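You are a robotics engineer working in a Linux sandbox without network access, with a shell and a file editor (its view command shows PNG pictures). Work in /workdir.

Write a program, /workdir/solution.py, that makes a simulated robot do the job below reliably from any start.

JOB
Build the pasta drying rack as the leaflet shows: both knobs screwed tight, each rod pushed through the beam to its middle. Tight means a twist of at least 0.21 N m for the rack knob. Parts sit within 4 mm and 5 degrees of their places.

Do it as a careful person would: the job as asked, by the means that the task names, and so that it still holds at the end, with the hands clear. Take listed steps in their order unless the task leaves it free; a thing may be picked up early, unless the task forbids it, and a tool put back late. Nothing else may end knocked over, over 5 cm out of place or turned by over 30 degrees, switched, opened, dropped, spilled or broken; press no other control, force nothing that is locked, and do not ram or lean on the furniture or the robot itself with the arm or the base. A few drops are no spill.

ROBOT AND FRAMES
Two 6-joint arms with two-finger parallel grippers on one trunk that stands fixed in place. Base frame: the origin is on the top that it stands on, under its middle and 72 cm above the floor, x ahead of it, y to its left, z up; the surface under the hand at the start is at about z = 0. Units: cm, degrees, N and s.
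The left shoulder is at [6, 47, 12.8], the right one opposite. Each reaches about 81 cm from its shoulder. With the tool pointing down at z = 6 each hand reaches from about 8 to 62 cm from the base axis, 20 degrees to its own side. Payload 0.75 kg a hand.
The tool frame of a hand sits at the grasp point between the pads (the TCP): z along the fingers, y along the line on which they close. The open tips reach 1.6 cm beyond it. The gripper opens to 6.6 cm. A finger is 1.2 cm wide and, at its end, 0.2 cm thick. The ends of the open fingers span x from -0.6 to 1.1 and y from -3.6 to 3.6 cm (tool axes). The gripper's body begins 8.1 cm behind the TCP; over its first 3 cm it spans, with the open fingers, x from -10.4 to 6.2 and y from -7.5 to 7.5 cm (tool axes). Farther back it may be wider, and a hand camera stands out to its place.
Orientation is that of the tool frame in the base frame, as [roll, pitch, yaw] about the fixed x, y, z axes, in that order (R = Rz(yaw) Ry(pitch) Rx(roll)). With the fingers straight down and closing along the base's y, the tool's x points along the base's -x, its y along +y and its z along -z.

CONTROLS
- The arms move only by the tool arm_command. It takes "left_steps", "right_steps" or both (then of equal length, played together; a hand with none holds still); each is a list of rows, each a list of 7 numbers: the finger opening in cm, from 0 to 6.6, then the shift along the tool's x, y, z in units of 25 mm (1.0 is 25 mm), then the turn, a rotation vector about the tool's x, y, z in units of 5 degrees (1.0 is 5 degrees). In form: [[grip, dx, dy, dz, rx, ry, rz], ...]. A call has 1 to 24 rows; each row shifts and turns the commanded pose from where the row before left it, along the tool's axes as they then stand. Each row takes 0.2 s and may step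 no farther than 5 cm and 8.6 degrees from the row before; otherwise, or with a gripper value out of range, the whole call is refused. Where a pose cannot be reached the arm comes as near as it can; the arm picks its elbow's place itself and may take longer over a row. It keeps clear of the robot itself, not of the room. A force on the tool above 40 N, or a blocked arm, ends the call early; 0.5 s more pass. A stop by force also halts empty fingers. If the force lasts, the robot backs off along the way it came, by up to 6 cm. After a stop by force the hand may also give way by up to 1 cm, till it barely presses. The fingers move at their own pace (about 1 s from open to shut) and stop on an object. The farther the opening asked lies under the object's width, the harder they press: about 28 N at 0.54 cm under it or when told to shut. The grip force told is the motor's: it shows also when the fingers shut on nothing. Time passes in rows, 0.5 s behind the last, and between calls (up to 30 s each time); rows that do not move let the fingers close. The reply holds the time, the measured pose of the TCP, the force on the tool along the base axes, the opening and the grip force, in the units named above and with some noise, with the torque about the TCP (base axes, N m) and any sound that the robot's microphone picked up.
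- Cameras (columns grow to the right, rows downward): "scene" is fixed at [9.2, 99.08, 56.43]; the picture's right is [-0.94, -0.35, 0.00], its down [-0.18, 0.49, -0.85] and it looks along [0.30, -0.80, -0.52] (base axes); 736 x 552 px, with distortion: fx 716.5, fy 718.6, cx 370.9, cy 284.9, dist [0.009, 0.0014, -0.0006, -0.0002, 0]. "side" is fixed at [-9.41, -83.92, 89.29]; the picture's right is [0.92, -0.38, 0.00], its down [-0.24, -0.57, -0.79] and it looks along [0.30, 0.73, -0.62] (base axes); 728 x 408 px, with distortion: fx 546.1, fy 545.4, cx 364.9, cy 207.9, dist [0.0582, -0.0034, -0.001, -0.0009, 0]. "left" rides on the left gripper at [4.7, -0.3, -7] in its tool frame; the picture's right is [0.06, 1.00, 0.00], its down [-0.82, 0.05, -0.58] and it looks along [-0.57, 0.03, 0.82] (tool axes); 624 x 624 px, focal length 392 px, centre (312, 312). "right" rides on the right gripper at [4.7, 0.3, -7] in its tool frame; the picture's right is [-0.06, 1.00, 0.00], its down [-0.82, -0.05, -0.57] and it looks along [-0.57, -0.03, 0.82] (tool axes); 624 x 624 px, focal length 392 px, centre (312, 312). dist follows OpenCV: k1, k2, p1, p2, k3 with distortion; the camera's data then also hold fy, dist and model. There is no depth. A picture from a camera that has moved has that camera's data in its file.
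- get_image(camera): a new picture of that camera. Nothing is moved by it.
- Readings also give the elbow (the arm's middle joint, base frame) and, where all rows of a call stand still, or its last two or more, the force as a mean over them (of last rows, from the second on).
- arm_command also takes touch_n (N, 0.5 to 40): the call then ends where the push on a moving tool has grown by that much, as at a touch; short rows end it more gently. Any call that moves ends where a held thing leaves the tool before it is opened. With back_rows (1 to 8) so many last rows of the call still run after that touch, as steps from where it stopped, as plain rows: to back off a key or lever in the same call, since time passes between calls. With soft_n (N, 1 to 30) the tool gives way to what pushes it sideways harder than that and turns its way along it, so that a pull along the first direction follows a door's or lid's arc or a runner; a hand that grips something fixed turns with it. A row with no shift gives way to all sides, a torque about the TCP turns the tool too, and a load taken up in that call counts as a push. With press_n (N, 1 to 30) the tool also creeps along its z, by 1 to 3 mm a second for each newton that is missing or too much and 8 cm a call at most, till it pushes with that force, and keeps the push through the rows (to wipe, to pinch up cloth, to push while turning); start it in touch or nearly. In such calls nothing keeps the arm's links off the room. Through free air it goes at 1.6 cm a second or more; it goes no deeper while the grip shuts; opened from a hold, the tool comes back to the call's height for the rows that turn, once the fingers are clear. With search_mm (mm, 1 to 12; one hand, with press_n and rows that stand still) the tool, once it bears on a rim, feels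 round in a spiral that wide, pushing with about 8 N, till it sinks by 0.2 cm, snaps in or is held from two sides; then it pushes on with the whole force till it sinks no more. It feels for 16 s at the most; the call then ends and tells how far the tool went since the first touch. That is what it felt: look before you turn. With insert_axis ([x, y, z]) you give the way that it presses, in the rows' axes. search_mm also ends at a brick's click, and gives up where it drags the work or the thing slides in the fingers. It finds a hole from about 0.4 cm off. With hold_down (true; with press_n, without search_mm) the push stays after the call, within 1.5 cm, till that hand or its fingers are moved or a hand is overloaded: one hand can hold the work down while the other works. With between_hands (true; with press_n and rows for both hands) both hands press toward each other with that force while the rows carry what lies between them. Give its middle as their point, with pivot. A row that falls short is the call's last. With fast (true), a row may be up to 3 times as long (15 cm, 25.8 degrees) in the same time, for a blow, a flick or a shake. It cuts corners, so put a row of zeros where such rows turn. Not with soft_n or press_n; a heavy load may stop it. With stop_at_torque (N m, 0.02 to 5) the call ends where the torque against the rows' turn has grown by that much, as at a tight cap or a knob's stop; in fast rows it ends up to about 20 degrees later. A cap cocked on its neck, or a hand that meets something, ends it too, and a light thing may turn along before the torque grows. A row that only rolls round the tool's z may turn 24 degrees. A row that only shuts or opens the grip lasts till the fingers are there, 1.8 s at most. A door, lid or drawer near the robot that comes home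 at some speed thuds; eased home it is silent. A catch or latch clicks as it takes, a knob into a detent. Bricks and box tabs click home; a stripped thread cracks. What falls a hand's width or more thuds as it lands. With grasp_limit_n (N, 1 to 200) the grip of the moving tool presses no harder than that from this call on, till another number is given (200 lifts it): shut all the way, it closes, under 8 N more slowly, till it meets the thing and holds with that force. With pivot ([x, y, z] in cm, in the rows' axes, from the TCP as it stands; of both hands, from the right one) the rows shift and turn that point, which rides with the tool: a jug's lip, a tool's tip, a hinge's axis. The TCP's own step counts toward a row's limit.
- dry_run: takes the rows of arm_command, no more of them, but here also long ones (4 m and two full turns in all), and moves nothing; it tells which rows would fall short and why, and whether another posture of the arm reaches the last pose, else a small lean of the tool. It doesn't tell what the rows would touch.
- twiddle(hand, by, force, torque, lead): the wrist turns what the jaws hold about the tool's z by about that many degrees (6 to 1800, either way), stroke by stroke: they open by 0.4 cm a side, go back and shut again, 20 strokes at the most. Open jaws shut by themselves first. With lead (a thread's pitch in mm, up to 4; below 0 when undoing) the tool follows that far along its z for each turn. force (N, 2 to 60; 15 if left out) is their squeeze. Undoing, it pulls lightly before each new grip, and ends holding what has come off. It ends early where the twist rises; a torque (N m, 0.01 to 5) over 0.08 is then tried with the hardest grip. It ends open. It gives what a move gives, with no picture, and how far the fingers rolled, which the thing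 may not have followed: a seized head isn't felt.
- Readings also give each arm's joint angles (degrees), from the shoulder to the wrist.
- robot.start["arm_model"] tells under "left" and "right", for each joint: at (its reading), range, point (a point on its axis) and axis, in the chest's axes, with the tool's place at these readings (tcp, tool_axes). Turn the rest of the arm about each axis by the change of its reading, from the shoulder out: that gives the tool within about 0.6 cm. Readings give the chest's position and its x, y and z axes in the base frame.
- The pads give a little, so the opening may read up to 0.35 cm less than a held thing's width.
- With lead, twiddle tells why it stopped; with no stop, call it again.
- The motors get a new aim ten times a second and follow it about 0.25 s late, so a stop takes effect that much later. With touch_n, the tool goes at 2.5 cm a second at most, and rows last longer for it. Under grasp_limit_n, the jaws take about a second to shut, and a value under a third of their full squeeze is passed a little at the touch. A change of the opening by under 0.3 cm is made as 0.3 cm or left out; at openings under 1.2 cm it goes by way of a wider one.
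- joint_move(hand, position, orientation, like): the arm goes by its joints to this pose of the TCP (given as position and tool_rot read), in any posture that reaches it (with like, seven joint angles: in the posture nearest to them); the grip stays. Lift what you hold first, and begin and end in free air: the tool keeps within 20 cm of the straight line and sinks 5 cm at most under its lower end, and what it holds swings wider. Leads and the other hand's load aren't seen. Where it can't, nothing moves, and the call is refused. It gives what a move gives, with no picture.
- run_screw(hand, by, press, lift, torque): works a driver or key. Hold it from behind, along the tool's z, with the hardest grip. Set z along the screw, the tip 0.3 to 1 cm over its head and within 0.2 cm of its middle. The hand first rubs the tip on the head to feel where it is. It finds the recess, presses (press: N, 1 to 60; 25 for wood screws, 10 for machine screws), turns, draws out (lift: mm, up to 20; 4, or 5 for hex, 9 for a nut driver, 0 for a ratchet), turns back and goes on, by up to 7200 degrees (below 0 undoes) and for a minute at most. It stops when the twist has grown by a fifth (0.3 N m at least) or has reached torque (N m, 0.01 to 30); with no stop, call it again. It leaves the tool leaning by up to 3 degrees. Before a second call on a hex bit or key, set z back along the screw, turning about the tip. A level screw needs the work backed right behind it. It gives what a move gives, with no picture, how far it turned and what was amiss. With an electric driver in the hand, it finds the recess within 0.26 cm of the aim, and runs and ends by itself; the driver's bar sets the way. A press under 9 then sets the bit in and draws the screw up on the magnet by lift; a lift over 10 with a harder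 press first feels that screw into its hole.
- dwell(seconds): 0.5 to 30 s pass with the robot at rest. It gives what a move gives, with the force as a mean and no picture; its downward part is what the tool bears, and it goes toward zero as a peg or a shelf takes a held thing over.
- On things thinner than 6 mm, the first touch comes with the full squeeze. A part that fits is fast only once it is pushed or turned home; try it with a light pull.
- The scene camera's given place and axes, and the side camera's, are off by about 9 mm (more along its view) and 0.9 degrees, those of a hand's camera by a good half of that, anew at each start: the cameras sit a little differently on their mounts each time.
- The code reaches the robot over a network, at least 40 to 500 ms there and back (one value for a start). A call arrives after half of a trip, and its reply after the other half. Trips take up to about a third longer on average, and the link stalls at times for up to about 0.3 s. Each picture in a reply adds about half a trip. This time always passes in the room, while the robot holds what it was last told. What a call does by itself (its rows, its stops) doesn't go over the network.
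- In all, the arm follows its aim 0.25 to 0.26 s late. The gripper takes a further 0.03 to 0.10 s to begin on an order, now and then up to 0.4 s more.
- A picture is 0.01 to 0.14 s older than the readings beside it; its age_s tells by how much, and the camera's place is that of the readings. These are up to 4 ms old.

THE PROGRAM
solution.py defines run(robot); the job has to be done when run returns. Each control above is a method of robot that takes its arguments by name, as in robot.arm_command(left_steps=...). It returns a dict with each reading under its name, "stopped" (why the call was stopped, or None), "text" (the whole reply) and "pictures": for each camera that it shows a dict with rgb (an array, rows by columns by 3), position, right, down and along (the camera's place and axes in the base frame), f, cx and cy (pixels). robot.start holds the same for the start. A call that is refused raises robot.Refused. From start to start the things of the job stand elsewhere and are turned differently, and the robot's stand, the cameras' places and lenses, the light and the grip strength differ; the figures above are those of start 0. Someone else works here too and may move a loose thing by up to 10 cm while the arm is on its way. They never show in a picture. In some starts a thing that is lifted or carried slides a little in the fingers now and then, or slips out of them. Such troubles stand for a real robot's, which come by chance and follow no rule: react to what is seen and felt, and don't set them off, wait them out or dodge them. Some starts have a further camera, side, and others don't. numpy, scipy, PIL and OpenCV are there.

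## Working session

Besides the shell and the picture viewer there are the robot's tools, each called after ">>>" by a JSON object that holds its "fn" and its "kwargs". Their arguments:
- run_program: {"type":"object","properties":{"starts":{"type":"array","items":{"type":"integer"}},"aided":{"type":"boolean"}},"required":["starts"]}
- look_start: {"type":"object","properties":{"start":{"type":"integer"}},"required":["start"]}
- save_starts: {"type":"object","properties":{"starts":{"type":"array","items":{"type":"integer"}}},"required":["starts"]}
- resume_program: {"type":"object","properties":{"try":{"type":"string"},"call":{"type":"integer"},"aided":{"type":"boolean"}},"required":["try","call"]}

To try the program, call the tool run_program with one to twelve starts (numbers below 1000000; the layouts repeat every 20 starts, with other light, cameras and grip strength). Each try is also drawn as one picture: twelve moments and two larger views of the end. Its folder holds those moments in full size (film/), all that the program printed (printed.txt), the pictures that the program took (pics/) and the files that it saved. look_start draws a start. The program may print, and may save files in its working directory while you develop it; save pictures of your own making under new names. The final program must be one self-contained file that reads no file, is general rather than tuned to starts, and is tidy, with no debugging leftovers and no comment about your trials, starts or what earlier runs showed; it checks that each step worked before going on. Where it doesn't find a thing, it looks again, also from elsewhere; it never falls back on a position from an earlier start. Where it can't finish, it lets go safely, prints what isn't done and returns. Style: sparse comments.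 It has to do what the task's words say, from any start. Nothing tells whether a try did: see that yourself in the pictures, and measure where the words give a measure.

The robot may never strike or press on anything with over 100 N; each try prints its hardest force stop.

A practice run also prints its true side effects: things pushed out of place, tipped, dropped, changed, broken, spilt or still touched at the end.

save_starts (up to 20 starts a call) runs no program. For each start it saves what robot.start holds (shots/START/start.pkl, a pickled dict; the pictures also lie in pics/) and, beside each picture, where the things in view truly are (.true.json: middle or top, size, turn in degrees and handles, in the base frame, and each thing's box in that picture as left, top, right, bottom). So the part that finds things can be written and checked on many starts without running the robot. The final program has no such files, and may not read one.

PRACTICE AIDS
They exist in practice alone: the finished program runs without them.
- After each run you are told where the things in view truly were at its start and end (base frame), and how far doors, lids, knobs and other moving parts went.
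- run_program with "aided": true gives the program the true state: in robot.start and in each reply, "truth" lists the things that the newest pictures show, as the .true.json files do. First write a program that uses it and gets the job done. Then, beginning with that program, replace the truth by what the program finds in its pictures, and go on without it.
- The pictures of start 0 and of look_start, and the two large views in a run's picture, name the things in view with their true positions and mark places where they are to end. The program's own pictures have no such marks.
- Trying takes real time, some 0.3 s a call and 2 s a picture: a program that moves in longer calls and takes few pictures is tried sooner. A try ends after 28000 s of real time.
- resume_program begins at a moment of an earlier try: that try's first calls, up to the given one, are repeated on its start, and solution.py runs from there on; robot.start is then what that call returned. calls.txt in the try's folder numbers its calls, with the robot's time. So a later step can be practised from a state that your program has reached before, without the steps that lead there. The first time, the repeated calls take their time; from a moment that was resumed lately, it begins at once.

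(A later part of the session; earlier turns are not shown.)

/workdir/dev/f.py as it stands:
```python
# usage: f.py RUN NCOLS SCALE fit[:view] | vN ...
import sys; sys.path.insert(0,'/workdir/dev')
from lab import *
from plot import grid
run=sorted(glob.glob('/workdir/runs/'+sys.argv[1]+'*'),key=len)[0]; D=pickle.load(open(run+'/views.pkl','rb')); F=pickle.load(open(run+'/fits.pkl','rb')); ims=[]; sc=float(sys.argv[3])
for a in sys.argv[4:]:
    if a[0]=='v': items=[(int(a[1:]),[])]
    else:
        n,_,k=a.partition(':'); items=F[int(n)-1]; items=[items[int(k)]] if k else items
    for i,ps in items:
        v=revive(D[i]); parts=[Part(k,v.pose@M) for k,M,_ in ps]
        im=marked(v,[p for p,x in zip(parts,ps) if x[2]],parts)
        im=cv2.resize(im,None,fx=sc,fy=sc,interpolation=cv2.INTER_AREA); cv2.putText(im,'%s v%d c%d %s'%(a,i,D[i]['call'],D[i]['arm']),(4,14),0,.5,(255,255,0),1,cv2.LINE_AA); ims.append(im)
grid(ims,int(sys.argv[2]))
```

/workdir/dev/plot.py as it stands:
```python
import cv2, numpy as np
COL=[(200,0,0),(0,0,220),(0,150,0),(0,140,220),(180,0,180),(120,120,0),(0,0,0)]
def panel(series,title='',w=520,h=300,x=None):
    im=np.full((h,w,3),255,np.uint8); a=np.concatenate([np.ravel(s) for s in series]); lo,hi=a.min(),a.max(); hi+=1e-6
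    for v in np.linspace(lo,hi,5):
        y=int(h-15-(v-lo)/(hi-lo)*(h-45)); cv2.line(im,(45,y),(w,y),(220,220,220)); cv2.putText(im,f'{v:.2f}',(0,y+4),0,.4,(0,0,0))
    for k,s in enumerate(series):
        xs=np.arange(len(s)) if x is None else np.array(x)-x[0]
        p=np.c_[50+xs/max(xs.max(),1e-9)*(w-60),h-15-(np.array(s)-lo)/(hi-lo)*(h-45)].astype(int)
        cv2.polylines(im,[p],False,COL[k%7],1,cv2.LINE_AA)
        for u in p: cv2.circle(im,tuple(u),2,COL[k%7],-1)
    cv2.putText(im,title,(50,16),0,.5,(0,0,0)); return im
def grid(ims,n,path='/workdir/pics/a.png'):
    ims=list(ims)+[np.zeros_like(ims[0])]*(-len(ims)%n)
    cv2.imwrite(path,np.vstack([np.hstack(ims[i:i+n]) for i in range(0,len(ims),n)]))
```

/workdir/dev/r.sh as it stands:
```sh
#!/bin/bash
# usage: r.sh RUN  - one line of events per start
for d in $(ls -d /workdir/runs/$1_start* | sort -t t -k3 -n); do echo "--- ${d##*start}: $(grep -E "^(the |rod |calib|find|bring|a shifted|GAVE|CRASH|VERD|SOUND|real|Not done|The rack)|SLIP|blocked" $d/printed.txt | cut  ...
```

>>> {"fn": "run_program", "kwargs": {"starts": [53,54,55,56,57,58,59,61,49,62,63,64], "aided": true}}

```text
start 53: the program ran to its end; ended at 2245 s after 1197 calls; force stops 0; side effects: none; picture: runs/051_start53/film.png
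truly, at the start (base frame, cm): drying rack base middle [30.6, 11.3, 1.3], turned -97.0 degrees; drilled beam middle [44.6, 16.0, 1.4], turned -83.0 degrees; rack post middle [39.8, 39.4, 1.1], turned -93.0 degrees; rack post middle [35.5, 34.7, 1.1], turned -90.0 degrees; drying rod middle [26.2, -11.9, 1.7], turned -90.0 degrees; drying rod middle [25.5, -15.9, 1.7], turned -90.0 degrees; drying rod middle [26.0, -19.9, 1.7], turned -90.0 degrees; drying rod middle [26.3, -23.9, 1.7], turned -90.0 degrees; drying rod middle [25.6, -27.9, 1.7], turned -90.0 degrees; drying rod middle [25.8, -31.9, 1.7], turned -90.0 degrees; drying rod middle [25.2, -35.9, 1.7], turned -90.0 degrees; rack knob middle [28.1, 48.7, 1.2], turned -149.0 degrees; rack knob middle [18.2, 18.8, 1.2], turned -1.0 degrees; rod rest middle [25.8, -24.0, 1.0], turned -90.0 degrees; press barrel middle [32.0, -44.5, 4.8], turned -90.0 degrees; drying rack leaflet middle [63.7, 7.9, 11.8], turned -92.0 degrees
truly, at the end (base frame, cm): drying rack base middle [31.8, 24.0, 1.3], turned -97.0 degrees; drilled beam middle [31.8, 24.1, 23.9], turned -97.0 degrees; rack post middle [30.0, 10.2, 13.5], turned 172.0 degrees; rack post middle [33.5, 37.9, 13.5], turned 172.0 degrees; drying rod middle [33.1, 34.8, 23.8], turned -97.0 degrees; drying rod middle [32.7, 31.2, 23.8], turned -97.0 degrees; drying rod middle [32.3, 27.6, 23.8], turned -97.0 degrees; drying rod middle [31.9, 24.1, 23.8], turned -96.0 degrees; drying rod middle [31.5, 20.5, 23.8], turned -97.0 degrees; drying rod middle [30.9, 16.9, 23.8], turned -97.0 degrees; drying rod middle [30.5, 13.3, 23.9], turned -97.0 degrees; rack knob middle [30.0, 10.2, 26.5], turned -78.0 degrees; rack knob middle [33.5, 37.9, 26.5], turned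 174.0 degrees; rod rest middle [25.8, -24.3, 1.0], turned -91.0 degrees; press barrel middle [32.0, -44.5, 4.8], turned -90.0 degrees; bronze pasta die middle [23.5, -44.0, 0.8], turned 0.0 degrees

start 54: the program ran to its end; ended at 1932 s after 1132 calls; force stops 0; side effects: none; picture: runs/051_start54/film.png
truly, at the start (base frame, cm): drying rack base middle [36.1, 21.1, 1.3], turned -88.0 degrees; drilled beam middle [46.0, 16.8, 1.4], turned -93.0 degrees; rack post middle [27.2, 54.8, 1.1], turned -87.0 degrees; rack post middle [33.0, 48.7, 1.1], turned -89.0 degrees; drying rod middle [25.2, -2.7, 1.7], turned -95.0 degrees; drying rod middle [24.2, -6.6, 1.7], turned -95.0 degrees; drying rod middle [24.3, -10.6, 1.7], turned -95.0 degrees; drying rod middle [24.3, -14.7, 1.7], turned -95.0 degrees; drying rod middle [23.3, -18.6, 1.7], turned -95.0 degrees; drying rod middle [23.1, -22.6, 1.7], turned -95.0 degrees; drying rod middle [22.2, -26.5, 1.7], turned -95.0 degrees; rack knob middle [18.5, 33.2, 1.2], turned 3.0 degrees; rack knob middle [23.9, 24.4, 1.2], turned -100.0 degrees; rod rest middle [23.8, -14.7, 1.0], turned -95.0 degrees; press barrel middle [32.0, -34.5, 4.8], turned -90.0 degrees; bronze pasta die middle [23.5, -34.0, 0.8], turned 0.0 degrees
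truly, at the end (base frame, cm): drying rack base middle [35.9, 28.8, 1.3], turned -88.0 degrees; drilled beam middle [35.8, 28.8, 23.9], turned -88.0 degrees; rack post middle [36.5, 14.8, 13.5], turned -178.0 degrees; rack post middle [35.3, 42.8, 13.5], turned -178.0 degrees; drying rod middle [35.5, 39.6, 23.8], turned -88.0 degrees; drying rod middle [35.5, 36.0, 23.9], turned -88.0 degrees; drying rod middle [35.7, 32.4, 23.9], turned -87.0 degrees; drying rod middle [36.0, 28.8, 23.9], turned -88.0 degrees; drying rod middle [35.8, 25.2, 23.9], turned -87.0 degrees; drying rod middle [36.1, 21.6, 23.9], turned -88.0 degrees; drying rod middle [36.3, 18.0, 23.9], turned -87.0 degrees; rack knob middle [36.5, 14.9, 26.5], turned 133.0 degrees; rack knob middle [35.4, 42.7, 26.5], turned 74.0 degrees; press barrel middle [32.0, -34.5, 4.8], turned -90.0 degrees; bronze pasta die middle [23.5, -34.0, 0.8], turned 0.0 degrees; rod rest middle [23.7, -14.5, 1.0], turned -95.0 degrees

start 55: the program ran to its end; ended at 2297 s after 1049 calls; force stops 0; side effects: none; picture: runs/051_start55/film.png
truly, at the start (base frame, cm): drying rack base middle [32.2, 18.9, 1.3], turned -82.0 degrees; drilled beam middle [47.1, 19.0, 1.4], turned -84.0 degrees; rack post middle [42.4, 48.7, 1.1], turned -105.0 degrees; rack post middle [34.0, 39.3, 1.1], turned -94.0 degrees; drying rod middle [28.3, -5.2, 1.7], turned -72.0 degrees; drying rod middle [28.9, -9.2, 1.7], turned -72.0 degrees; drying rod middle [30.6, -12.9, 1.7], turned -72.0 degrees; drying rod middle [32.3, -16.6, 1.7], turned -72.0 degrees; drying rod middle [32.8, -20.6, 1.7], turned -72.0 degrees; drying rod middle [34.3, -24.3, 1.7], turned -72.0 degrees; drying rod middle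 [35.0, -28.3, 1.7], turned -72.0 degrees; rack knob middle [13.5, 19.0, 1.2], turned 34.0 degrees; rack knob middle [18.2, 5.9, 1.2], turned -105.0 degrees; rod rest middle [31.8, -16.8, 1.0], turned -72.0 degrees; drying rack leaflet middle [65.4, 20.0, 11.8], turned -88.0 degrees; press barrel middle [32.0, -39.5, 4.8], turned -90.0 degrees
truly, at the end (base frame, cm): drying rack base middle [31.1, 26.7, 1.3], turned -82.0 degrees; drilled beam middle [31.1, 26.7, 23.9], turned -81.0 degrees; rack post middle [33.2, 12.8, 13.5], turned -172.0 degrees; rack post middle [29.1, 40.5, 13.5], turned -173.0 degrees; drying rod middle [29.6, 37.4, 23.8], turned -81.0 degrees; drying rod middle [30.1, 33.8, 23.8], turned -81.0 degrees; drying rod middle [30.5, 30.2, 23.8], turned -81.0 degrees; drying rod middle [31.0, 26.7, 23.8], turned -81.0 degrees; drying rod middle [31.6, 23.1, 23.8], turned -82.0 degrees; drying rod middle [32.1, 19.6, 23.8], turned -81.0 degrees; drying rod middle [32.7, 16.0, 23.8], turned -82.0 degrees; rack knob middle [33.2, 12.8, 26.5], turned -173.0 degrees; rack knob middle [29.1, 40.5, 26.5], turned 84.0 degrees; press barrel middle [32.0, -39.5, 4.8], turned -90.0 degrees; rod rest middle [31.8, -16.8, 1.0], turned -72.0 degrees; bronze pasta die middle [23.5, -39.0, 0.8], turned 0.0 degrees

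start 56: the program ran to its end; ended at 2306 s after 1063 calls; force stops 0; side effects: none; picture: runs/051_start56/film.png
truly, at the start (base frame, cm): drying rack base middle [35.6, 13.0, 1.3], turned -88.0 degrees; drilled beam middle [45.7, 14.3, 1.4], turned -91.0 degrees; rack post middle [33.3, 43.6, 1.1], turned -78.0 degrees; rack post middle [32.8, 36.4, 1.1], turned -92.0 degrees; drying rod middle [34.0, -10.1, 1.7], turned -102.0 degrees; drying rod middle [32.5, -13.8, 1.7], turned -102.0 degrees; drying rod middle [32.1, -17.9, 1.7], turned -102.0 degrees; drying rod middle [31.6, -21.9, 1.7], turned -102.0 degrees; drying rod middle [30.1, -25.6, 1.7], turned -102.0 degrees; drying rod middle [29.4, -29.6, 1.7], turned -102.0 degrees; drying rod middle [28.1, -33.4, 1.7], turned -102.0 degrees; rack knob middle [13.9, 6.6, 1.2], turned -32.0 degrees; rack knob middle [23.9, 25.5, 1.2], turned 43.0 degrees; rod rest middle [31.1, -21.8, 1.0], turned -102.0 degrees; drying rack leaflet middle [64.5, 18.8, 11.8], turned -85.0 degrees; press barrel middle [32.0, -44.5, 4.8], turned -90.0 degrees
truly, at the end (base frame, cm): drying rack base middle [34.8, 27.6, 1.3], turned -88.0 degrees; drilled beam middle [34.8, 27.6, 23.9], turned -88.0 degrees; rack post middle [35.3, 13.6, 13.5], turned -179.0 degrees; rack post middle [34.4, 41.5, 13.5], turned -179.0 degrees; drying rod middle [34.3, 38.4, 23.8], turned -89.0 degrees; drying rod middle [34.6, 34.8, 23.8], turned -88.0 degrees; drying rod middle [34.7, 31.2, 23.8], turned -88.0 degrees; drying rod middle [34.9, 27.6, 23.8], turned -88.0 degrees; drying rod middle [35.1, 24.0, 23.8], turned -88.0 degrees; drying rod middle [35.0, 20.4, 23.8], turned -88.0 degrees; drying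 rod middle [35.0, 16.8, 23.9], turned 92.0 degrees; rack knob middle [34.4, 41.5, 26.5], turned 167.0 degrees; rack knob middle [35.3, 13.6, 26.5], turned 180.0 degrees; rod rest middle [31.1, -22.2, 1.0], turned -103.0 degrees; press barrel middle [32.0, -44.5, 4.8], turned -90.0 degrees; bronze pasta die middle [23.5, -44.0, 0.8], turned 0.0 degrees

start 57: the program ran to its end; ended at 1459 s after 703 calls; force stops 0; side effects: none; picture: runs/051_start57/film.png
truly, at the start (base frame, cm): drying rack base middle [33.9, 15.9, 1.3], turned -88.0 degrees; drilled beam middle [46.5, 15.9, 1.4], turned -96.0 degrees; rack post middle [33.6, 48.2, 1.1], turned -99.0 degrees; rack post middle [27.1, 39.1, 1.1], turned -89.0 degrees; drying rod middle [38.5, -6.4, 1.7], turned -99.0 degrees; drying rod middle [37.2, -10.2, 1.7], turned -99.0 degrees; drying rod middle [37.1, -14.2, 1.7], turned -99.0 degrees; drying rod middle [36.9, -18.3, 1.7], turned -99.0 degrees; drying rod middle [35.6, -22.1, 1.7], turned -99.0 degrees; drying rod middle [35.2, -26.1, 1.7], turned -99.0 degrees; drying rod middle [34.1, -30.0, 1.7], turned -99.0 degrees; rack knob middle [8.8, 24.2, 1.2], turned -92.0 degrees; rack knob middle [23.7, 0.4, 1.2], turned 132.0 degrees; rod rest middle [36.4, -18.3, 1.0], turned -99.0 degrees; press barrel middle [32.0, -39.5, 4.8], turned -90.0 degrees; bronze pasta die middle [23.5, -39.0, 0.8], turned 0.0 degrees
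truly, at the end (base frame, cm): drying rack base middle [33.2, 27.4, 1.3], turned -88.0 degrees; drilled beam middle [33.2, 27.5, 23.9], turned -88.0 degrees; rack post middle [33.7, 13.4, 13.5], turned -178.0 degrees; rack post middle [32.7, 41.4, 13.5], turned -178.0 degrees; drying rod middle [38.5, -6.4, 1.7], turned -99.0 degrees; drying rod middle [37.2, -10.2, 1.7], turned -99.0 degrees; drying rod middle [37.1, -14.2, 1.7], turned -99.0 degrees; drying rod middle [36.9, -18.3, 1.7], turned -99.0 degrees; drying rod middle [35.6, -22.1, 1.7], turned -99.0 degrees; drying rod middle [35.2, -26.1, 1.7], turned -99.0 degrees; drying rod middle [34.1, -30.0, 1.7], turned -99.0 degrees; rack knob middle [8.8, 24.2, 1.2], turned -92.0 degrees; rack knob middle [23.7, 0.4, 1.2], turned 132.0 degrees; press barrel middle [32.0, -39.5, 4.8], turned -90.0 degrees; rod rest middle [36.4, -18.3, 1.0], turned -99.0 degrees; bronze pasta die middle [23.5, -39.0, 0.8], turned 0.0 degrees

start 58: the program ran to its end; ended at 1946 s after 979 calls; force stops 0; side effects: none; picture: runs/051_start58/film.png
truly, at the start (base frame, cm): drying rack base middle [35.4, 30.7, 1.3], turned -87.0 degrees; drilled beam middle [45.1, 33.5, 1.4], turned -90.0 degrees; rack post middle [24.0, 61.7, 1.1], turned -79.0 degrees; rack post middle [33.5, 53.0, 1.1], turned -87.0 degrees; drying rod middle [34.6, 10.0, 1.7], turned -95.0 degrees; drying rod middle [33.5, 6.1, 1.7], turned -95.0 degrees; drying rod middle [33.7, 2.0, 1.7], turned -95.0 degrees; drying rod middle [33.8, -2.0, 1.7], turned -95.0 degrees; drying rod middle [32.7, -5.9, 1.7], turned -95.0 degrees; drying rod middle [32.6, -9.9, 1.7], turned -95.0 degrees; drying rod middle [31.8, -13.9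, 1.7], turned -95.0 degrees; rack knob middle [23.0, 24.8, 1.2], turned 51.0 degrees; rack knob middle [24.3, 34.4, 1.2], turned -40.0 degrees; pasta press stand middle [36.0, -41.0, 5.5], turned -90.0 degrees; spindle holder middle [36.0, -58.0, 1.8], turned -90.0 degrees; press handle middle [23.0, -45.0, 1.0], turned -90.0 degrees
truly, at the end (base frame, cm): drying rack base middle [35.5, 30.6, 1.3], turned -87.0 degrees; drilled beam middle [35.5, 30.6, 23.9], turned -87.0 degrees; rack post middle [36.1, 16.7, 13.5], turned -177.0 degrees; rack post middle [34.8, 44.6, 13.5], turned -178.0 degrees; drying rod middle [34.8, 41.4, 23.8], turned -87.0 degrees; drying rod middle [35.3, 37.8, 23.8], turned -87.0 degrees; drying rod middle [35.4, 34.2, 23.8], turned -87.0 degrees; drying rod middle [35.4, 30.6, 23.8], turned -88.0 degrees; drying rod middle [35.7, 27.0, 23.8], turned -87.0 degrees; drying rod middle [35.9, 23.4, 23.9], turned -87.0 degrees; drying rod middle [36.0, 19.8, 23.9], turned -88.0 degrees; rack knob middle [34.8, 44.6, 26.5], turned -131.0 degrees; rack knob middle [36.1, 16.7, 26.5], turned 83.0 degrees; press barrel middle [32.0, -24.5, 4.8], turned -90.0 degrees; bronze pasta die middle [23.5, -24.0, 0.8], turned 0.0 degrees; press piston middle [23.0, -32.0, 1.3], turned 0.0 degrees

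start 59: the program ran to its end; ended at 2411 s after 1323 calls; force stops 0; side effects: none; picture: runs/051_start59/film.png
truly, at the start (base frame, cm): drying rack base middle [30.4, 10.6, 1.3], turned -87.0 degrees; drilled beam middle [44.0, 15.5, 1.4], turned 93.0 degrees; rack post middle [30.8, 43.7, 1.1], turned -70.0 degrees; rack post middle [35.5, 34.7, 1.1], turned -90.0 degrees; drying rod middle [35.3, -9.0, 1.7], turned -89.0 degrees; drying rod middle [34.7, -13.0, 1.7], turned -89.0 degrees; drying rod middle [35.3, -17.0, 1.7], turned -89.0 degrees; drying rod middle [35.8, -21.0, 1.7], turned -89.0 degrees; drying rod middle [35.2, -25.0, 1.7], turned -89.0 degrees; drying rod middle [35.5, -29.0, 1.7], turned -89.0 degrees; drying rod middle [35.1, -33.0, 1.7], turned -89.0 degrees; rack knob middle [14.3, 9.1, 1.2], turned -62.0 degrees; rack knob middle [20.2, -4.7, 1.2], turned -108.0 degrees; rod rest middle [35.3, -21.1, 1.0], turned -89.0 degrees; drying rack leaflet middle [62.5, 16.7, 11.8], turned -90.0 degrees; press barrel middle [32.0, -44.5, 4.8], turned -90.0 degrees
truly, at the end (base frame, cm): drying rack base middle [29.4, 24.4, 1.3], turned -87.0 degrees; drilled beam middle [29.5, 24.3, 23.9], turned 93.0 degrees; rack post middle [30.1, 10.4, 13.5], turned -178.0 degrees; rack post middle [28.8, 38.3, 13.5], turned -179.0 degrees; drying rod middle [28.9, 35.1, 23.8], turned -88.0 degrees; drying rod middle [29.2, 31.5, 23.8], turned -87.0 degrees; drying rod middle [29.1, 27.9, 23.8], turned -87.0 degrees; drying rod middle [29.4, 24.4, 23.9], turned -87.0 degrees; drying rod middle [29.5, 20.7, 23.8], turned -88.0 degrees; drying rod middle [29.8, 17.1, 23.8], turned -87.0 degrees; drying rod middle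 [30.0, 13.5, 23.8], turned -88.0 degrees; rack knob middle [30.1, 10.4, 26.5], turned -14.0 degrees; rack knob middle [28.8, 38.3, 26.5], turned 75.0 degrees; rod rest middle [35.1, -21.0, 1.0], turned -89.0 degrees; press barrel middle [32.0, -44.5, 4.8], turned -90.0 degrees; bronze pasta die middle [23.5, -44.0, 0.8], turned 0.0 degrees

start 61: the program ran to its end; ended at 2111 s after 1088 calls; force stops 0; side effects: none; picture: runs/051_start61/film.png
truly, at the start (base frame, cm): drying rack base middle [36.1, 35.0, 1.3], turned -92.0 degrees; drilled beam middle [47.6, 35.5, 1.4], turned -92.0 degrees; rack post middle [26.9, 62.8, 1.1], turned -79.0 degrees; rack post middle [35.0, 54.2, 1.1], turned -90.0 degrees; drying rod middle [36.7, 9.4, 1.7], turned -100.0 degrees; drying rod middle [35.3, 5.6, 1.7], turned -100.0 degrees; drying rod middle [35.1, 1.6, 1.7], turned -100.0 degrees; drying rod middle [34.8, -2.4, 1.7], turned -100.0 degrees; drying rod middle [33.4, -6.2, 1.7], turned -100.0 degrees; drying rod middle [32.9, -10.2, 1.7], turned -100.0 degrees; drying rod middle [31.7, -14.0, 1.7], turned -100.0 degrees; rack knob middle [21.5, 41.0, 1.2], turned -57.0 degrees; rack knob middle [19.3, 26.6, 1.2], turned 83.0 degrees; rod rest middle [34.2, -2.4, 1.0], turned -100.0 degrees; press barrel middle [32.0, -24.5, 4.8], turned -90.0 degrees; bronze pasta die middle [23.5, -24.0, 0.8], turned 0.0 degrees
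truly, at the end (base frame, cm): drying rack base middle [36.1, 35.0, 1.3], turned -92.0 degrees; drilled beam middle [36.1, 35.0, 23.9], turned -92.0 degrees; rack post middle [35.6, 21.0, 13.5], turned 177.0 degrees; rack post middle [36.7, 49.0, 13.5], turned 177.0 degrees; drying rod middle [36.5, 45.8, 23.9], turned -92.0 degrees; drying rod middle [36.4, 42.2, 23.8], turned -92.0 degrees; drying rod middle [36.3, 38.6, 23.8], turned -92.0 degrees; drying rod middle [35.9, 35.0, 23.8], turned -92.0 degrees; drying rod middle [35.8, 31.4, 23.8], turned -92.0 degrees; drying rod middle [35.8, 27.8, 23.9], turned -92.0 degrees; drying rod middle [35.8, 24.2, 23.8], turned 88.0 degrees; rack knob middle [35.6, 21.0, 26.5], turned 46.0 degrees; rack knob middle [36.7, 49.0, 26.5], turned -77.0 degrees; press barrel middle [32.0, -24.5, 4.8], turned -90.0 degrees; bronze pasta die middle [23.5, -24.0, 0.8], turned 0.0 degrees; press piston middle [23.0, -32.0, 1.3], turned 0.0 degrees

start 49: the program ran to its end; ended at 1901 s after 1060 calls; force stops 0; side effects: none; picture: runs/051_start49/film.png
truly, at the start (base frame, cm): drying rack base middle [31.8, 14.7, 1.3], turned -90.0 degrees; drilled beam middle [48.3, 6.0, 1.4], turned -93.0 degrees; rack post middle [30.2, 39.8, 1.1], turned -96.0 degrees; rack post middle [35.5, 34.7, 1.1], turned -90.0 degrees; drying rod middle [31.4, -9.5, 1.7], turned -91.0 degrees; drying rod middle [30.6, -13.5, 1.7], turned -91.0 degrees; drying rod middle [31.0, -17.5, 1.7], turned -91.0 degrees; drying rod middle [31.3, -21.5, 1.7], turned -91.0 degrees; drying rod middle [30.5, -25.5, 1.7], turned -91.0 degrees; drying rod middle [30.7, -29.5, 1.7], turned -91.0 degrees; drying rod middle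 [30.1, -33.5, 1.7], turned -91.0 degrees; rack knob middle [21.6, 13.9, 1.2], turned 126.0 degrees; rack knob middle [17.0, 2.6, 1.2], turned -137.0 degrees; rod rest middle [30.8, -21.6, 1.0], turned -91.0 degrees; drying rack leaflet middle [65.1, 13.0, 11.8], turned -88.0 degrees; press barrel middle [32.0, -44.5, 4.8], turned -90.0 degrees
truly, at the end (base frame, cm): drying rack base middle [32.0, 24.8, 1.3], turned -90.0 degrees; drilled beam middle [31.9, 24.8, 23.9], turned -90.0 degrees; rack post middle [31.9, 10.8, 13.5], turned 179.0 degrees; rack post middle [32.0, 38.8, 13.5], turned 179.0 degrees; drying rod middle [32.0, 35.6, 23.8], turned -90.0 degrees; drying rod middle [32.0, 32.0, 23.8], turned -90.0 degrees; drying rod middle [31.9, 28.4, 23.9], turned -90.0 degrees; drying rod middle [31.8, 24.8, 23.8], turned -90.0 degrees; drying rod middle [31.9, 21.2, 23.8], turned -90.0 degrees; drying rod middle [31.9, 17.6, 23.8], turned -91.0 degrees; drying rod middle [32.0, 14.0, 23.8], turned 90.0 degrees; rack knob middle [31.9, 10.8, 26.5], turned -91.0 degrees; rack knob middle [32.0, 38.8, 26.5], turned 56.0 degrees; rod rest middle [30.8, -21.3, 1.0], turned -92.0 degrees; press barrel middle [32.0, -44.5, 4.8], turned -90.0 degrees; bronze pasta die middle [23.5, -44.0, 0.8], turned 0.0 degrees

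start 62: the program ran to its end; ended at 2230 s after 1263 calls; force stops 0; side effects: none; picture: runs/051_start62/film.png
truly, at the start (base frame, cm): drying rack base middle [33.2, 10.2, 1.3], turned -94.0 degrees; drilled beam middle [45.9, 9.3, 1.4], turned -94.0 degrees; rack post middle [34.0, 41.8, 1.1], turned -95.0 degrees; rack post middle [29.5, 33.2, 1.1], turned -96.0 degrees; drying rod middle [31.9, -10.5, 1.7], turned -97.0 degrees; drying rod middle [30.7, -14.4, 1.7], turned -97.0 degrees; drying rod middle [30.7, -18.4, 1.7], turned -97.0 degrees; drying rod middle [30.5, -22.4, 1.7], turned -97.0 degrees; drying rod middle [29.3, -26.3, 1.7], turned -97.0 degrees; drying rod middle [29.0, -30.3, 1.7], turned -97.0 degrees; drying rod middle [28.0, -34.2, 1.7], turned -97.0 degrees; rack knob middle [23.0, 13.1, 1.2], turned -98.0 degrees; rack knob middle [12.3, 21.0, 1.2], turned 174.0 degrees; rod rest middle [30.0, -22.5, 1.0], turned -97.0 degrees; drying rack leaflet middle [64.1, 19.8, 11.8], turned -88.0 degrees; press barrel middle [32.0, -44.5, 4.8], turned -90.0 degrees
truly, at the end (base frame, cm): drying rack base middle [33.7, 25.6, 1.3], turned -96.0 degrees; drilled beam middle [33.7, 25.7, 23.9], turned -96.0 degrees; rack post middle [32.2, 11.7, 13.5], turned 173.0 degrees; rack post middle [35.2, 39.6, 13.5], turned 173.0 degrees; drying rod middle [34.9, 36.4, 23.8], turned -97.0 degrees; drying rod middle [34.5, 32.9, 23.8], turned -97.0 degrees; drying rod middle [34.0, 29.3, 23.8], turned -95.0 degrees; drying rod middle [33.8, 25.7, 23.9], turned -96.0 degrees; drying rod middle [33.4, 22.1, 23.8], turned -97.0 degrees; drying rod middle [32.9, 18.5, 23.8], turned -97.0 degrees; drying rod middle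 [32.9, 14.9, 23.9], turned -96.0 degrees; rack knob middle [35.2, 39.6, 26.5], turned -110.0 degrees; rack knob middle [32.2, 11.7, 26.5], turned 149.0 degrees; rod rest middle [30.0, -22.3, 1.0], turned -98.0 degrees; press barrel middle [32.0, -44.5, 4.8], turned -90.0 degrees; bronze pasta die middle [23.5, -44.0, 0.8], turned 0.0 degrees

start 63: the program ran to its end; ended at 1936 s after 1165 calls; force stops 0; side effects: none; picture: runs/051_start63/film.png
truly, at the start (base frame, cm): drying rack base middle [35.4, 11.5, 1.3], turned -93.0 degrees; drilled beam middle [45.9, 9.9, 1.4], turned -86.0 degrees; rack post middle [38.2, 43.8, 1.1], turned -99.0 degrees; rack post middle [28.4, 33.2, 1.1], turned -83.0 degrees; drying rod middle [31.2, -10.4, 1.7], turned -98.0 degrees; drying rod middle [30.0, -14.3, 1.7], turned -98.0 degrees; drying rod middle [29.9, -18.3, 1.7], turned -98.0 degrees; drying rod middle [29.8, -22.3, 1.7], turned -98.0 degrees; drying rod middle [28.5, -26.2, 1.7], turned -98.0 degrees; drying rod middle [28.2, -30.2, 1.7], turned -98.0 degrees; drying rod middle [27.1, -34.1, 1.7], turned -98.0 degrees; rack knob middle [12.1, 13.2, 1.2], turned 132.0 degrees; rack knob middle [24.7, 20.9, 1.2], turned 83.0 degrees; rod rest middle [29.3, -22.4, 1.0], turned -98.0 degrees; drying rack leaflet middle [63.3, 9.7, 11.8], turned -91.0 degrees; press barrel middle [32.0, -44.5, 4.8], turned -90.0 degrees
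truly, at the end (base frame, cm): drying rack base middle [36.2, 28.1, 1.3], turned -94.0 degrees; drilled beam middle [36.2, 28.1, 23.9], turned -93.0 degrees; rack post middle [35.3, 14.1, 13.5], turned 176.0 degrees; rack post middle [37.0, 42.1, 13.5], turned 176.0 degrees; drying rod middle [36.9, 38.8, 23.9], turned -93.0 degrees; drying rod middle [36.7, 35.2, 23.8], turned -94.0 degrees; drying rod middle [36.6, 31.6, 23.9], turned -93.0 degrees; drying rod middle [36.1, 28.0, 23.8], turned -93.0 degrees; drying rod middle [36.0, 24.5, 23.9], turned -93.0 degrees; drying rod middle [35.7, 20.9, 23.8], turned -93.0 degrees; drying rod middle [35.4, 17.3, 23.9], turned 86.0 degrees; rack knob middle [37.0, 42.1, 26.5], turned -21.0 degrees; rack knob middle [35.3, 14.1, 26.5], turned -141.0 degrees; rod rest middle [29.1, -22.5, 1.0], turned -98.0 degrees; press barrel middle [32.0, -44.5, 4.8], turned -90.0 degrees; bronze pasta die middle [23.5, -44.0, 0.8], turned 0.0 degrees

start 64: the program ran to its end; ended at 1940 s after 1048 calls; force stops 0; side effects: none; picture: runs/051_start64/film.png
truly, at the start (base frame, cm): drying rack base middle [35.1, 12.7, 1.3], turned 87.0 degrees; drilled beam middle [46.5, 13.3, 1.4], turned -85.0 degrees; rack post middle [41.0, 43.9, 1.1], turned -93.0 degrees; rack post middle [33.7, 33.4, 1.1], turned -85.0 degrees; drying rod middle [34.9, -8.9, 1.7], turned -83.0 degrees; drying rod middle [34.7, -12.9, 1.7], turned -83.0 degrees; drying rod middle [35.7, -16.8, 1.7], turned -83.0 degrees; drying rod middle [36.5, -20.8, 1.7], turned -83.0 degrees; drying rod middle [36.3, -24.8, 1.7], turned -83.0 degrees; drying rod middle [36.9, -28.8, 1.7], turned -83.0 degrees; drying rod middle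 [36.9, -32.8, 1.7], turned -83.0 degrees; rack knob middle [20.9, 4.5, 1.2], turned -61.0 degrees; rack knob middle [22.9, 13.5, 1.2], turned 108.0 degrees; rod rest middle [36.0, -20.9, 1.0], turned -83.0 degrees; drying rack leaflet middle [64.0, 10.3, 11.8], turned -86.0 degrees; press barrel middle [32.0, -44.5, 4.8], turned -90.0 degrees
truly, at the end (base frame, cm): drying rack base middle [34.9, 27.8, 1.3], turned 86.0 degrees; drilled beam middle [34.9, 27.8, 23.9], turned -94.0 degrees; rack post middle [33.9, 13.8, 13.5], turned 175.0 degrees; rack post middle [35.9, 41.7, 13.5], turned 175.0 degrees; drying rod middle [35.7, 38.6, 23.8], turned -94.0 degrees; drying rod middle [35.5, 35.0, 23.8], turned -94.0 degrees; drying rod middle [35.3, 31.4, 23.8], turned -94.0 degrees; drying rod middle [34.7, 27.8, 23.8], turned -94.0 degrees; drying rod middle [34.6, 24.2, 23.8], turned -94.0 degrees; drying rod middle [34.4, 20.6, 23.8], turned -95.0 degrees; drying rod middle [34.0, 17.1, 23.8], turned -95.0 degrees; rack knob middle [35.9, 41.7, 26.5], turned 133.0 degrees; rack knob middle [33.9, 13.9, 26.5], turned -159.0 degrees; rod rest middle [36.0, -20.7, 1.0], turned -83.0 degrees; press barrel middle [32.0, -44.5, 4.8], turned -90.0 degrees; bronze pasta die middle [23.5, -44.0, 0.8], turned 0.0 degrees
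```

```bash
cd /workdir; dev/r.sh 051 14 | cut -c1-900; grep -c BINDS runs/051*/printed.txt | tr '\n' ' '
```

```text
--- 49: VERDICT post z [13.5 13.5] beam z 23.9 knob z [26.5 26.5] rods [ 0.03  0.04 -0.05 -0.13 -0.02 -0.01  0.11] twists [0.36 0.31]|real 2079 cpu 73 t 1900.0 |
--- 53: the right post: the post is not where it was|the right post: the left camera finds no place to look from|rod 4: not right yet|VERDICT post z [13.5 13.5] beam z 23.9 knob z [26.5 26.5] rods [-0.02  0.03  0.09  0.13  0.18  0.04  0.09] twists [0.32 0.35]|real 2381 cpu 88 t 2243.6 |
--- 54: f545   SLIP rod t 1436.2 [ 23.66 -21.82   7.66]|rod 6: the rod slipped out of the right hand|rod 6: the rod is not in its hole|rod 7: not right yet|VERDICT post z [13.5 13.5] beam z 23.9 knob z [26.5 26.5] rods [ 0.03 -0.12 -0.06  0.1  -0.24 -0.08 -0.03] twists [0.35 0.35]|real 2088 cpu 80 t 1931.4 |
--- 55: rod 4: not right yet|VERDICT post z [13.5 13.5] beam z 23.9 knob z [26.5 26.5] rods [ 0.05  0.02 -0.11 -0.13 -0.06 -0.08 -0.01] twists [0.31 0.26]|real 2405 cpu 77 t 2294.2 |
--- 56: VERDICT post z [13.5 13.5] beam z 23.9 knob z [26.5 26.5] rods [-0.18  0.   -0.02  0.07  0.15 -0.06 -0.18] twists [0.32 0.33]|real 2428 cpu 75 t 2303.7 |
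--- 57: the left post: cannot see how the post sits in the hand|the left post: the post is not where it was|the beam: the beam does not go over the studs|the beam: not right yet|2 the beam: the beam sticks on the studs|6 the beam: the rack is not where it was|GAVE UP the beam|VERDICT post z [13.5 13.5] beam z 23.9 knob z [1.2 1.2] rods [  1.46  -1.66  -3.87  -6.21  -9.33 -11.79 -14.79] twists []|real 1297 cpu 68 t 1458.3 |
--- 58: VERDICT post z [13.5 13.5] beam z 23.9 knob z [26.5 26.5] rods [-0.16  0.17  0.1  -0.07  0.06  0.1   0.03] twists [0.35 0.32]|real 2088 cpu 69 t 1944.5 |
--- 59: rod 2: not right yet|f285   blocked 2.6 [ 0.2   0.36  0.56 -0.47  0.19 -0.15]|rod 3: something blocks the left hand|rod 5: the rod is not in its hole|rod 6: the rod is not in its hole|rod 7: no clear way for the left arm|VERDICT post z [13.5 13.5] beam z 23.9 knob z [26.5 26.5] rods [-0.06  0.07 -0.2  -0.06 -0.14 -0.    0.03] twists [0.33 0.34]|real 2435 cpu 110 t 2409.9 |
--- 61: the left knob: the knob is not where it was|rod 1: not right yet|rod 3: the rod is not in its hole|rod 4: not right yet|VERDICT post z [13.5 13.5] beam z 23.9 knob z [26.5 26.5] rods [-0.06 -0.02  0.03 -0.23 -0.19 -0.05  0.09] twists [0.36 0.36]|real 2215 cpu 80 t 2109.6 |
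--- 62: the right post: the post is not where it was|the right post: the left camera finds no place to look from|rod 3: not right yet|rod 4: the rod is not in its hole|VERDICT post z [13.5 13.5] beam z 23.9 knob z [26.5 26.5] rods [ 0.05  0.02 -0.09  0.1   0.08 -0.03  0.36] twists [0.34 0.32]|real 2356 cpu 95 t 2229.8 |
--- 63: rod 3: not right yet|rod 7: the rod is not in its hole|VERDICT post z [13.5 13.5] beam z 23.9 knob z [26.5 26.5] rods [ 0.08  0.1   0.22 -0.06  0.05 -0.03 -0.11] twists [0.36 0.32]|real 2157 cpu 82 t 1935.7 |
--- 64: VERDICT post z [13.5 13.5] beam z 23.9 knob z [26.5 26.5] rods [ 0.02  0.08  0.14 -0.2  -0.04  0.02 -0.13] twists [0.35 0.34]|real 2134 cpu 75 t 1938.8 |
runs/051_start49/printed.txt:0 runs/051_start53/printed.txt:1 runs/051_start54/printed.txt:1 runs/051_start55/printed.txt:0 runs/051_start56/printed.txt:0 runs/051_start57/printed.txt:0 runs/051_start58/printed.txt:0 runs/051_start59/printed.txt:0 runs/051_start61/printed.txt:1 runs/051_start62/printed.txt:1 runs/051_start63/printed.txt:1 runs/051_start64/printed.txt:0 
```

```bash
cd /workdir; grep -n "found knob\|## the right knob" runs/051_start57/printed.txt | head -8; grep -A12 "## the right knob" runs/051_start57/printed.txt | cut -c1-160
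```

```text
9:f3   found knob 1.0 [ 9.17 23.84  1.24]
10:f3   found knob 0.94 [24.09  0.1   1.19]
50:f84   found knob 0.95 [ 9.14 23.81  1.23]
51:f84   found knob 0.92 [24.05  0.07  1.19]
71:f125   found knob 0.96 [ 9.17 23.8   1.24]
72:f125   found knob 0.95 [24.06  0.08  1.21]
98:f162   found knob 1.0 [24.06  0.12  1.19]
99:f162   found knob 0.93 [ 9.17 23.85  1.23]
```

```bash
cd /workdir; sed -n '/## the left post/,$p' runs/051_start57/printed.txt | grep -v "found rod\|found knob" | cut -c1-200 | head -130
```

```text
## the left post
f43   locate post 1.0 126 [-0.02  0.02  0.05 -0.09  0.   -0.  ] 0.06
f43   stud 0.03
f43   stud 0.33
f44   locate post 1.0 71 [-0.02 -0.02 -0.13 -0.03  0.03 -0.  ] 0.09
f44   grasp off [-0.02  0.05  0.09  0.07 -0.21 -0.11] t 314.4
f62   in hand post 0.68 26 [ -1.12  -0.09  -0.06  -0.16 -15.22   0.02]
f80   in hand post 0.43 10 [ -1.79   0.    -0.25  -0.01 -22.05   0.  ]
the left post: cannot see how the post sits in the hand
f81   base 1.0 [-0.   -0.1   0.03  0.01 -0.08 -0.05]
f89   found beam 0.99 [46.86 15.5   1.37]
f101   found post 0.99 [25.25 35.94  1.12]
f112   rack 0.98 401 [ 0.03 -0.04 -0.08 -0.08  0.07  0.  ]
f113   inspect post 14.0 18 0.14 0.09 [-0.06 -0.02  0.    0.18 -0.42  0.22]
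f114   locate post 1.0 126 [-0.02  0.01  0.09  0.06  0.    0.  ] 0.06
f114   stud 0.3
f116   locate post 0.01 1 [-0.   -0.02  0.   -0.01  0.    0.  ] 0.2
f118   locate post 0.64 127 [-0.05  0.01  0.02  0.01  0.14  0.04] 0.1
f120   locate post 0.0 0 [ 0.  0.  0. -0. -0. -0.] 0.2
f122   locate post 0.48 128 [-0.05  0.02  0.01  0.01  0.04  0.08] 0.1
the left post: the post is not where it was
f123   base 1.0 [-0.02  0.05  0.03  0.01 -0.03  0.01]
f129   found beam 1.0 [46.89 15.51  1.38]
f140   found post 0.99 [31.38 35.36  1.11]
f150   rack 1.0 403 [ 0.01 -0.02 -0.03 -0.1   0.03 -0.05]
f151   inspect post 14.0 21 0.17 0.09 [ 0.05 -0.16 -0.01  0.28  0.1   0.14]
f152   locate post 1.0 126 [-0.02  0.04  0.02  0.15  0.    0.  ] 0.06
f152   stud 0.3
f153   locate post 1.0 71 [ 0.   -0.02 -0.17 -0.12  0.01  0.  ] 0.09
f153   grasp off [-0.07 -0.07  0.08  0.12  0.14  0.07] t 518.6
f154   in hand post 0.96 46 [ 0.02 -0.05  0.18  0.19  0.48 -0.09]
f155   in hand post 0.98 46 [-0.   -0.05  0.04  0.2   0.03 -0.09]
f156   in hand post 1.0 48 [-0.   -0.05 -0.01  0.2  -0.02 -0.09]
f157   rack 0.83 83 [ 0.    0.12 -0.    0.02  0.   -0.06]
f157   foot [ 0.03  0.01 -1.15]
f158   rack 1.0 323 [ 0.01 -0.12 -0.1  -0.07  0.06  0.09]
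f159   inspect post 14.0 206 0.91 0.07 [ 0.09  0.02  0.04 -0.17  0.65 -0.4 ]
== checkpoint c3 call 278 t 574.1
## bringing the base within reach
f160   base 0.98 [-0.02  0.06  0.02  0.08  0.01 -0.11]
f165   found beam 1.0 [46.85 15.5   1.4 ]
f175   slide [ 0.  11.5  0. ] 3.49 -90
f176   rack 0.98 117 [ 0.08  0.06 -0.02  0.04  0.05  0.05]
f177   rack 0.99 172 [ 0.   -0.17 -0.03  0.01 -0.09 -0.02]
== checkpoint c4 call 314 t 651.1
## the beam
f178   rack 1.0 325 [-0.06 -0.   -0.1  -0.12  0.13  0.19]
f179   inspect post -14.0 202 0.91 0.06 [ 0.16 -0.05  0.03 -0.14  0.8  -1.03]
f180   rack 0.99 385 [-0.09 -0.17 -0.12 -0.06  0.04 -0.11]
f181   inspect post 14.0 210 0.91 0.07 [ 0.04  0.    0.09 -0.1   0.42 -0.01]
f182   locate beam 1.0 198 [ 0.06 -0.06 -0.07 -0.    0.    0.09] 0.06
f183   locate beam 1.0 116 [ 0.04 -0.1  -0.03 -0.02  0.   -0.03] 0.11
f183   grasp off [ 0.07  0.04 -0.03 -0.07  0.06  0.15] t 702.5
f184   watch 0.86 0.93 [ 0.06  0.08 -0.06 -0.24  0.08 -0.12] [0.01 0.03 0.01 0.06 0.28 0.06]
f185   watch 0.9 0.85 [-0.   -0.01 -0.   -0.03  0.09 -0.02] [0.01 0.03 0.01 0.07 0.28 0.05]
f186   watch 0.88 0.88 [-0.01  0.07  0.    1.34  0.04  0.02] [0.01 0.03 0.01 0.07 0.28 0.05]
f186   beam off [-0.16  0.02  3.98 -0.1  -2.01 -0.26]
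f187   watch 0.87 0.87 [-0.   -0.08  0.01 -0.13  0.03  0.  ] [0.01 0.03 0.01 0.06 0.26 0.05]
f188   watch 0.85 0.83 [-0.    0.03  0.   -0.    0.04 -0.01] [0.01 0.03 0.01 0.06 0.27 0.05]
f189   watch 0.86 0.84 [-0.01  0.06 -0.    1.14 -0.02  0.05] [0.01 0.03 0.01 0.07 0.27 0.06]
f189   beam off [-0.08 -0.02  3.98 -0.17 -2.02 -0.3 ]
f190   watch 0.92 0.87 [ 0.   -0.09  0.01 -0.07 -0.06 -0.03] [0.01 0.03 0.01 0.06 0.26 0.05]
f191   watch 0.88 0.85 [ 0.    0.01  0.   -0.02 -0.04 -0.01] [0.01 0.03 0.01 0.06 0.27 0.05]
f192   watch 0.9 0.86 [-0.   -0.14 -0.02  5.03 -0.01 -0.06] [0.01 0.02 0.01 0.06 0.28 0.05]
f192   beam off [-0.03 -0.06  2.82  4.78 -0.33  0.2 ]
f193   watch 0.93 0.92 [ 0.   -0.05 -0.19  0.11 -0.06  0.01] [0.01 0.03 0.01 0.05 0.27 0.04]
f194   watch 0.9 0.88 [-0.    0.01  0.   -0.02 -0.05 -0.  ] [0.01 0.03 0.01 0.06 0.27 0.04]
f195   watch 0.89 0.89 [-0.   -0.06 -0.03  5.11 -0.   -0.03] [0.01 0.02 0.01 0.05 0.28 0.05]
f195   beam off [-0.05 -0.1   2.77  5.02 -0.05  0.08]
the beam: the beam does not go over the studs
f196   base 0.97 [0.15 0.11 0.04 0.   0.11 0.03]
f202   found beam 1.0 [46.55 15.75  1.38]
f212   rack 0.94 306 [-0.12 -0.03 -0.22 -0.06  0.22  0.2 ]
f214   inspect beam 0 38 0.14 0.16 [ 0.01 -0.13 -0.09  0.45  0.11 -0.33]
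f215   rack 0.99 333 [-0.01  0.13 -0.15 -0.13  0.15 -0.08]
f216   inspect post -14.0 200 0.89 0.06 [ 0.19 -0.06 -0.01 -0.2   0.89 -0.97]
f217   rack 0.97 315 [ 0.01 -0.21 -0.14 -0.09  0.07 -0.28]
f218   inspect post 14.0 212 0.92 0.07 [ 0.05 -0.01  0.1  -0.07  0.37 -0.05]
f219   locate beam 1.0 161 [ 0.03 -0.08 -0.   -0.    0.   -0.19] 0.07
f220   locate beam 1.0 113 [ 0.   -0.02 -0.08  0.01  0.    0.13] 0.11
f220   grasp off [-0.02  0.03  0.02  0.02 -0.04 -0.2 ] t 905.4
f221   watch 0.91 0.84 [ 0.05 -0.08 -0.29 -0.53 -0.16 -0.4 ] [0.01 0.03 0.01 0.07 0.26 0.05]
f222   watch 0.92 0.82 [ 0.    0.03 -0.    0.06  0.07  0.02] [0.01 0.03 0.01 0.07 0.27 0.04]
f223   watch 0.89 0.77 [-0.   -0.02  0.   -0.05  0.05 -0.  ] [0.01 0.03 0.01 0.07 0.27 0.04]
f223   beam off [-0.08 -0.    2.71  0.02  0.03  0.06]
f224   rack 0.81 306 [-0.08  0.04 -0.04  0.01  0.64  0.82]
f226   inspect beam 0 366 0.96 0.04 [ 0.23  0.14 -0.29  0.17  0.39  0.17]
the beam: not right yet
the beam: the beam sticks on the studs
f227   base 0.94 [ 0.13  0.06  0.09  0.13 -0.47 -0.5 ]
f240   rack 0.65 158 [-0.   -0.05  0.1  -0.09  0.49  0.38]
f242   inspect beam 0 395 0.98 0.04 [ 0.17  0.19 -0.26 -0.29  0.18 -0.26]
the beam: the beam sticks on the studs
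f243   base 0.95 [ 0.06  0.04 -0.01  0.04 -0.03 -0.4 ]
f256   rack 0.44 105 [-0.05 -0.05  0.12 -0.09  0.48  0.4 ]
the beam: the rack is not where it was
f257   base 0.95 [ 0.   -0.01  0.01  0.23  0.11  0.12]
f272   rack 0.45 108 [-0.06 -0.02  0.11 -0.08  0.49  0.3 ]
the beam: the rack is not where it was
f273   base 0.94 [ 0.02  0.04 -0.    0.19  0.17 -0.09]
f285   rack 0.41 82 [-0.09 -0.05  0.09 -0.05  0.47  0.36]
the beam: the rack is not where it was
f285   anchor left True [-0.13  0.05  0.17  0.17 -0.15  0.35]
f286   base 0.95 [-0.03  0.03  0.    0.13  0.13  0.1 ]
f298   rack 0.49 101 [-0.05 -0.07  0.1  -0.07  0.49  0.27]
the beam: the rack is not where it was
f299   base 0.96 [ 0.01 -0.03 -0.    0.18  0.15 -0.07]
f311   rack 0.45 101 [-0.08 -0.08  0.1  -0.09  0.48  0.33]
the beam: the rack is not where it was
f312   base 0.96 [-0.01 -0.02 -0.01  0.21  0.11  0.04]
f324   rack 0.44 99 [-0.02 -0.06  0.12 -0.09  0.48  0.32]
the beam: the rack is not where it was
GAVE UP the beam
VERDICT post z [13.5 13.5] beam z 23.9 knob z [1.2 1.2] rods [  1.46  -1.66  -3.87  -6.21  -9.33 -11.79 -14.79] twists []
real 1297 cpu 68 t 1458.3 


                                                                                                                                                                                                        
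```

```bash
cd /workdir; head -8 runs/051_start57/printed.txt | cut -c1-250; python dev/f.py 051_start57 3 0.8 224 240 256
```

```text
## calibration
f0   anchor right True [-0.05  0.15  1.04  1.19  0.79 -0.01]
f0   anchor left True [-0.05 -0.06  0.7  -0.94  0.81 -0.  ]
f0 left [2.6 3.  1.6 3.1 2.5 3.  2.2 2.2] [ 0.    0.52  0.11 -2.97 -2.01 -2.58] [0.96 1.01 1.03]
f0 right [2.6 3.  1.6 3.1 2.5 3.  2.1 2.2 1.2 0.8 1.5 0.9 0.8 1.7] [ 1.09  0.17 -0.11 -3.61 -0.66  1.59] [0.99 1.01 1.  ]
== checkpoint c0 call 59 t 144.6
## finding the parts
f1   base 1.0 [-0.01  0.01  0.   -0.03  0.04  0.  ]
```

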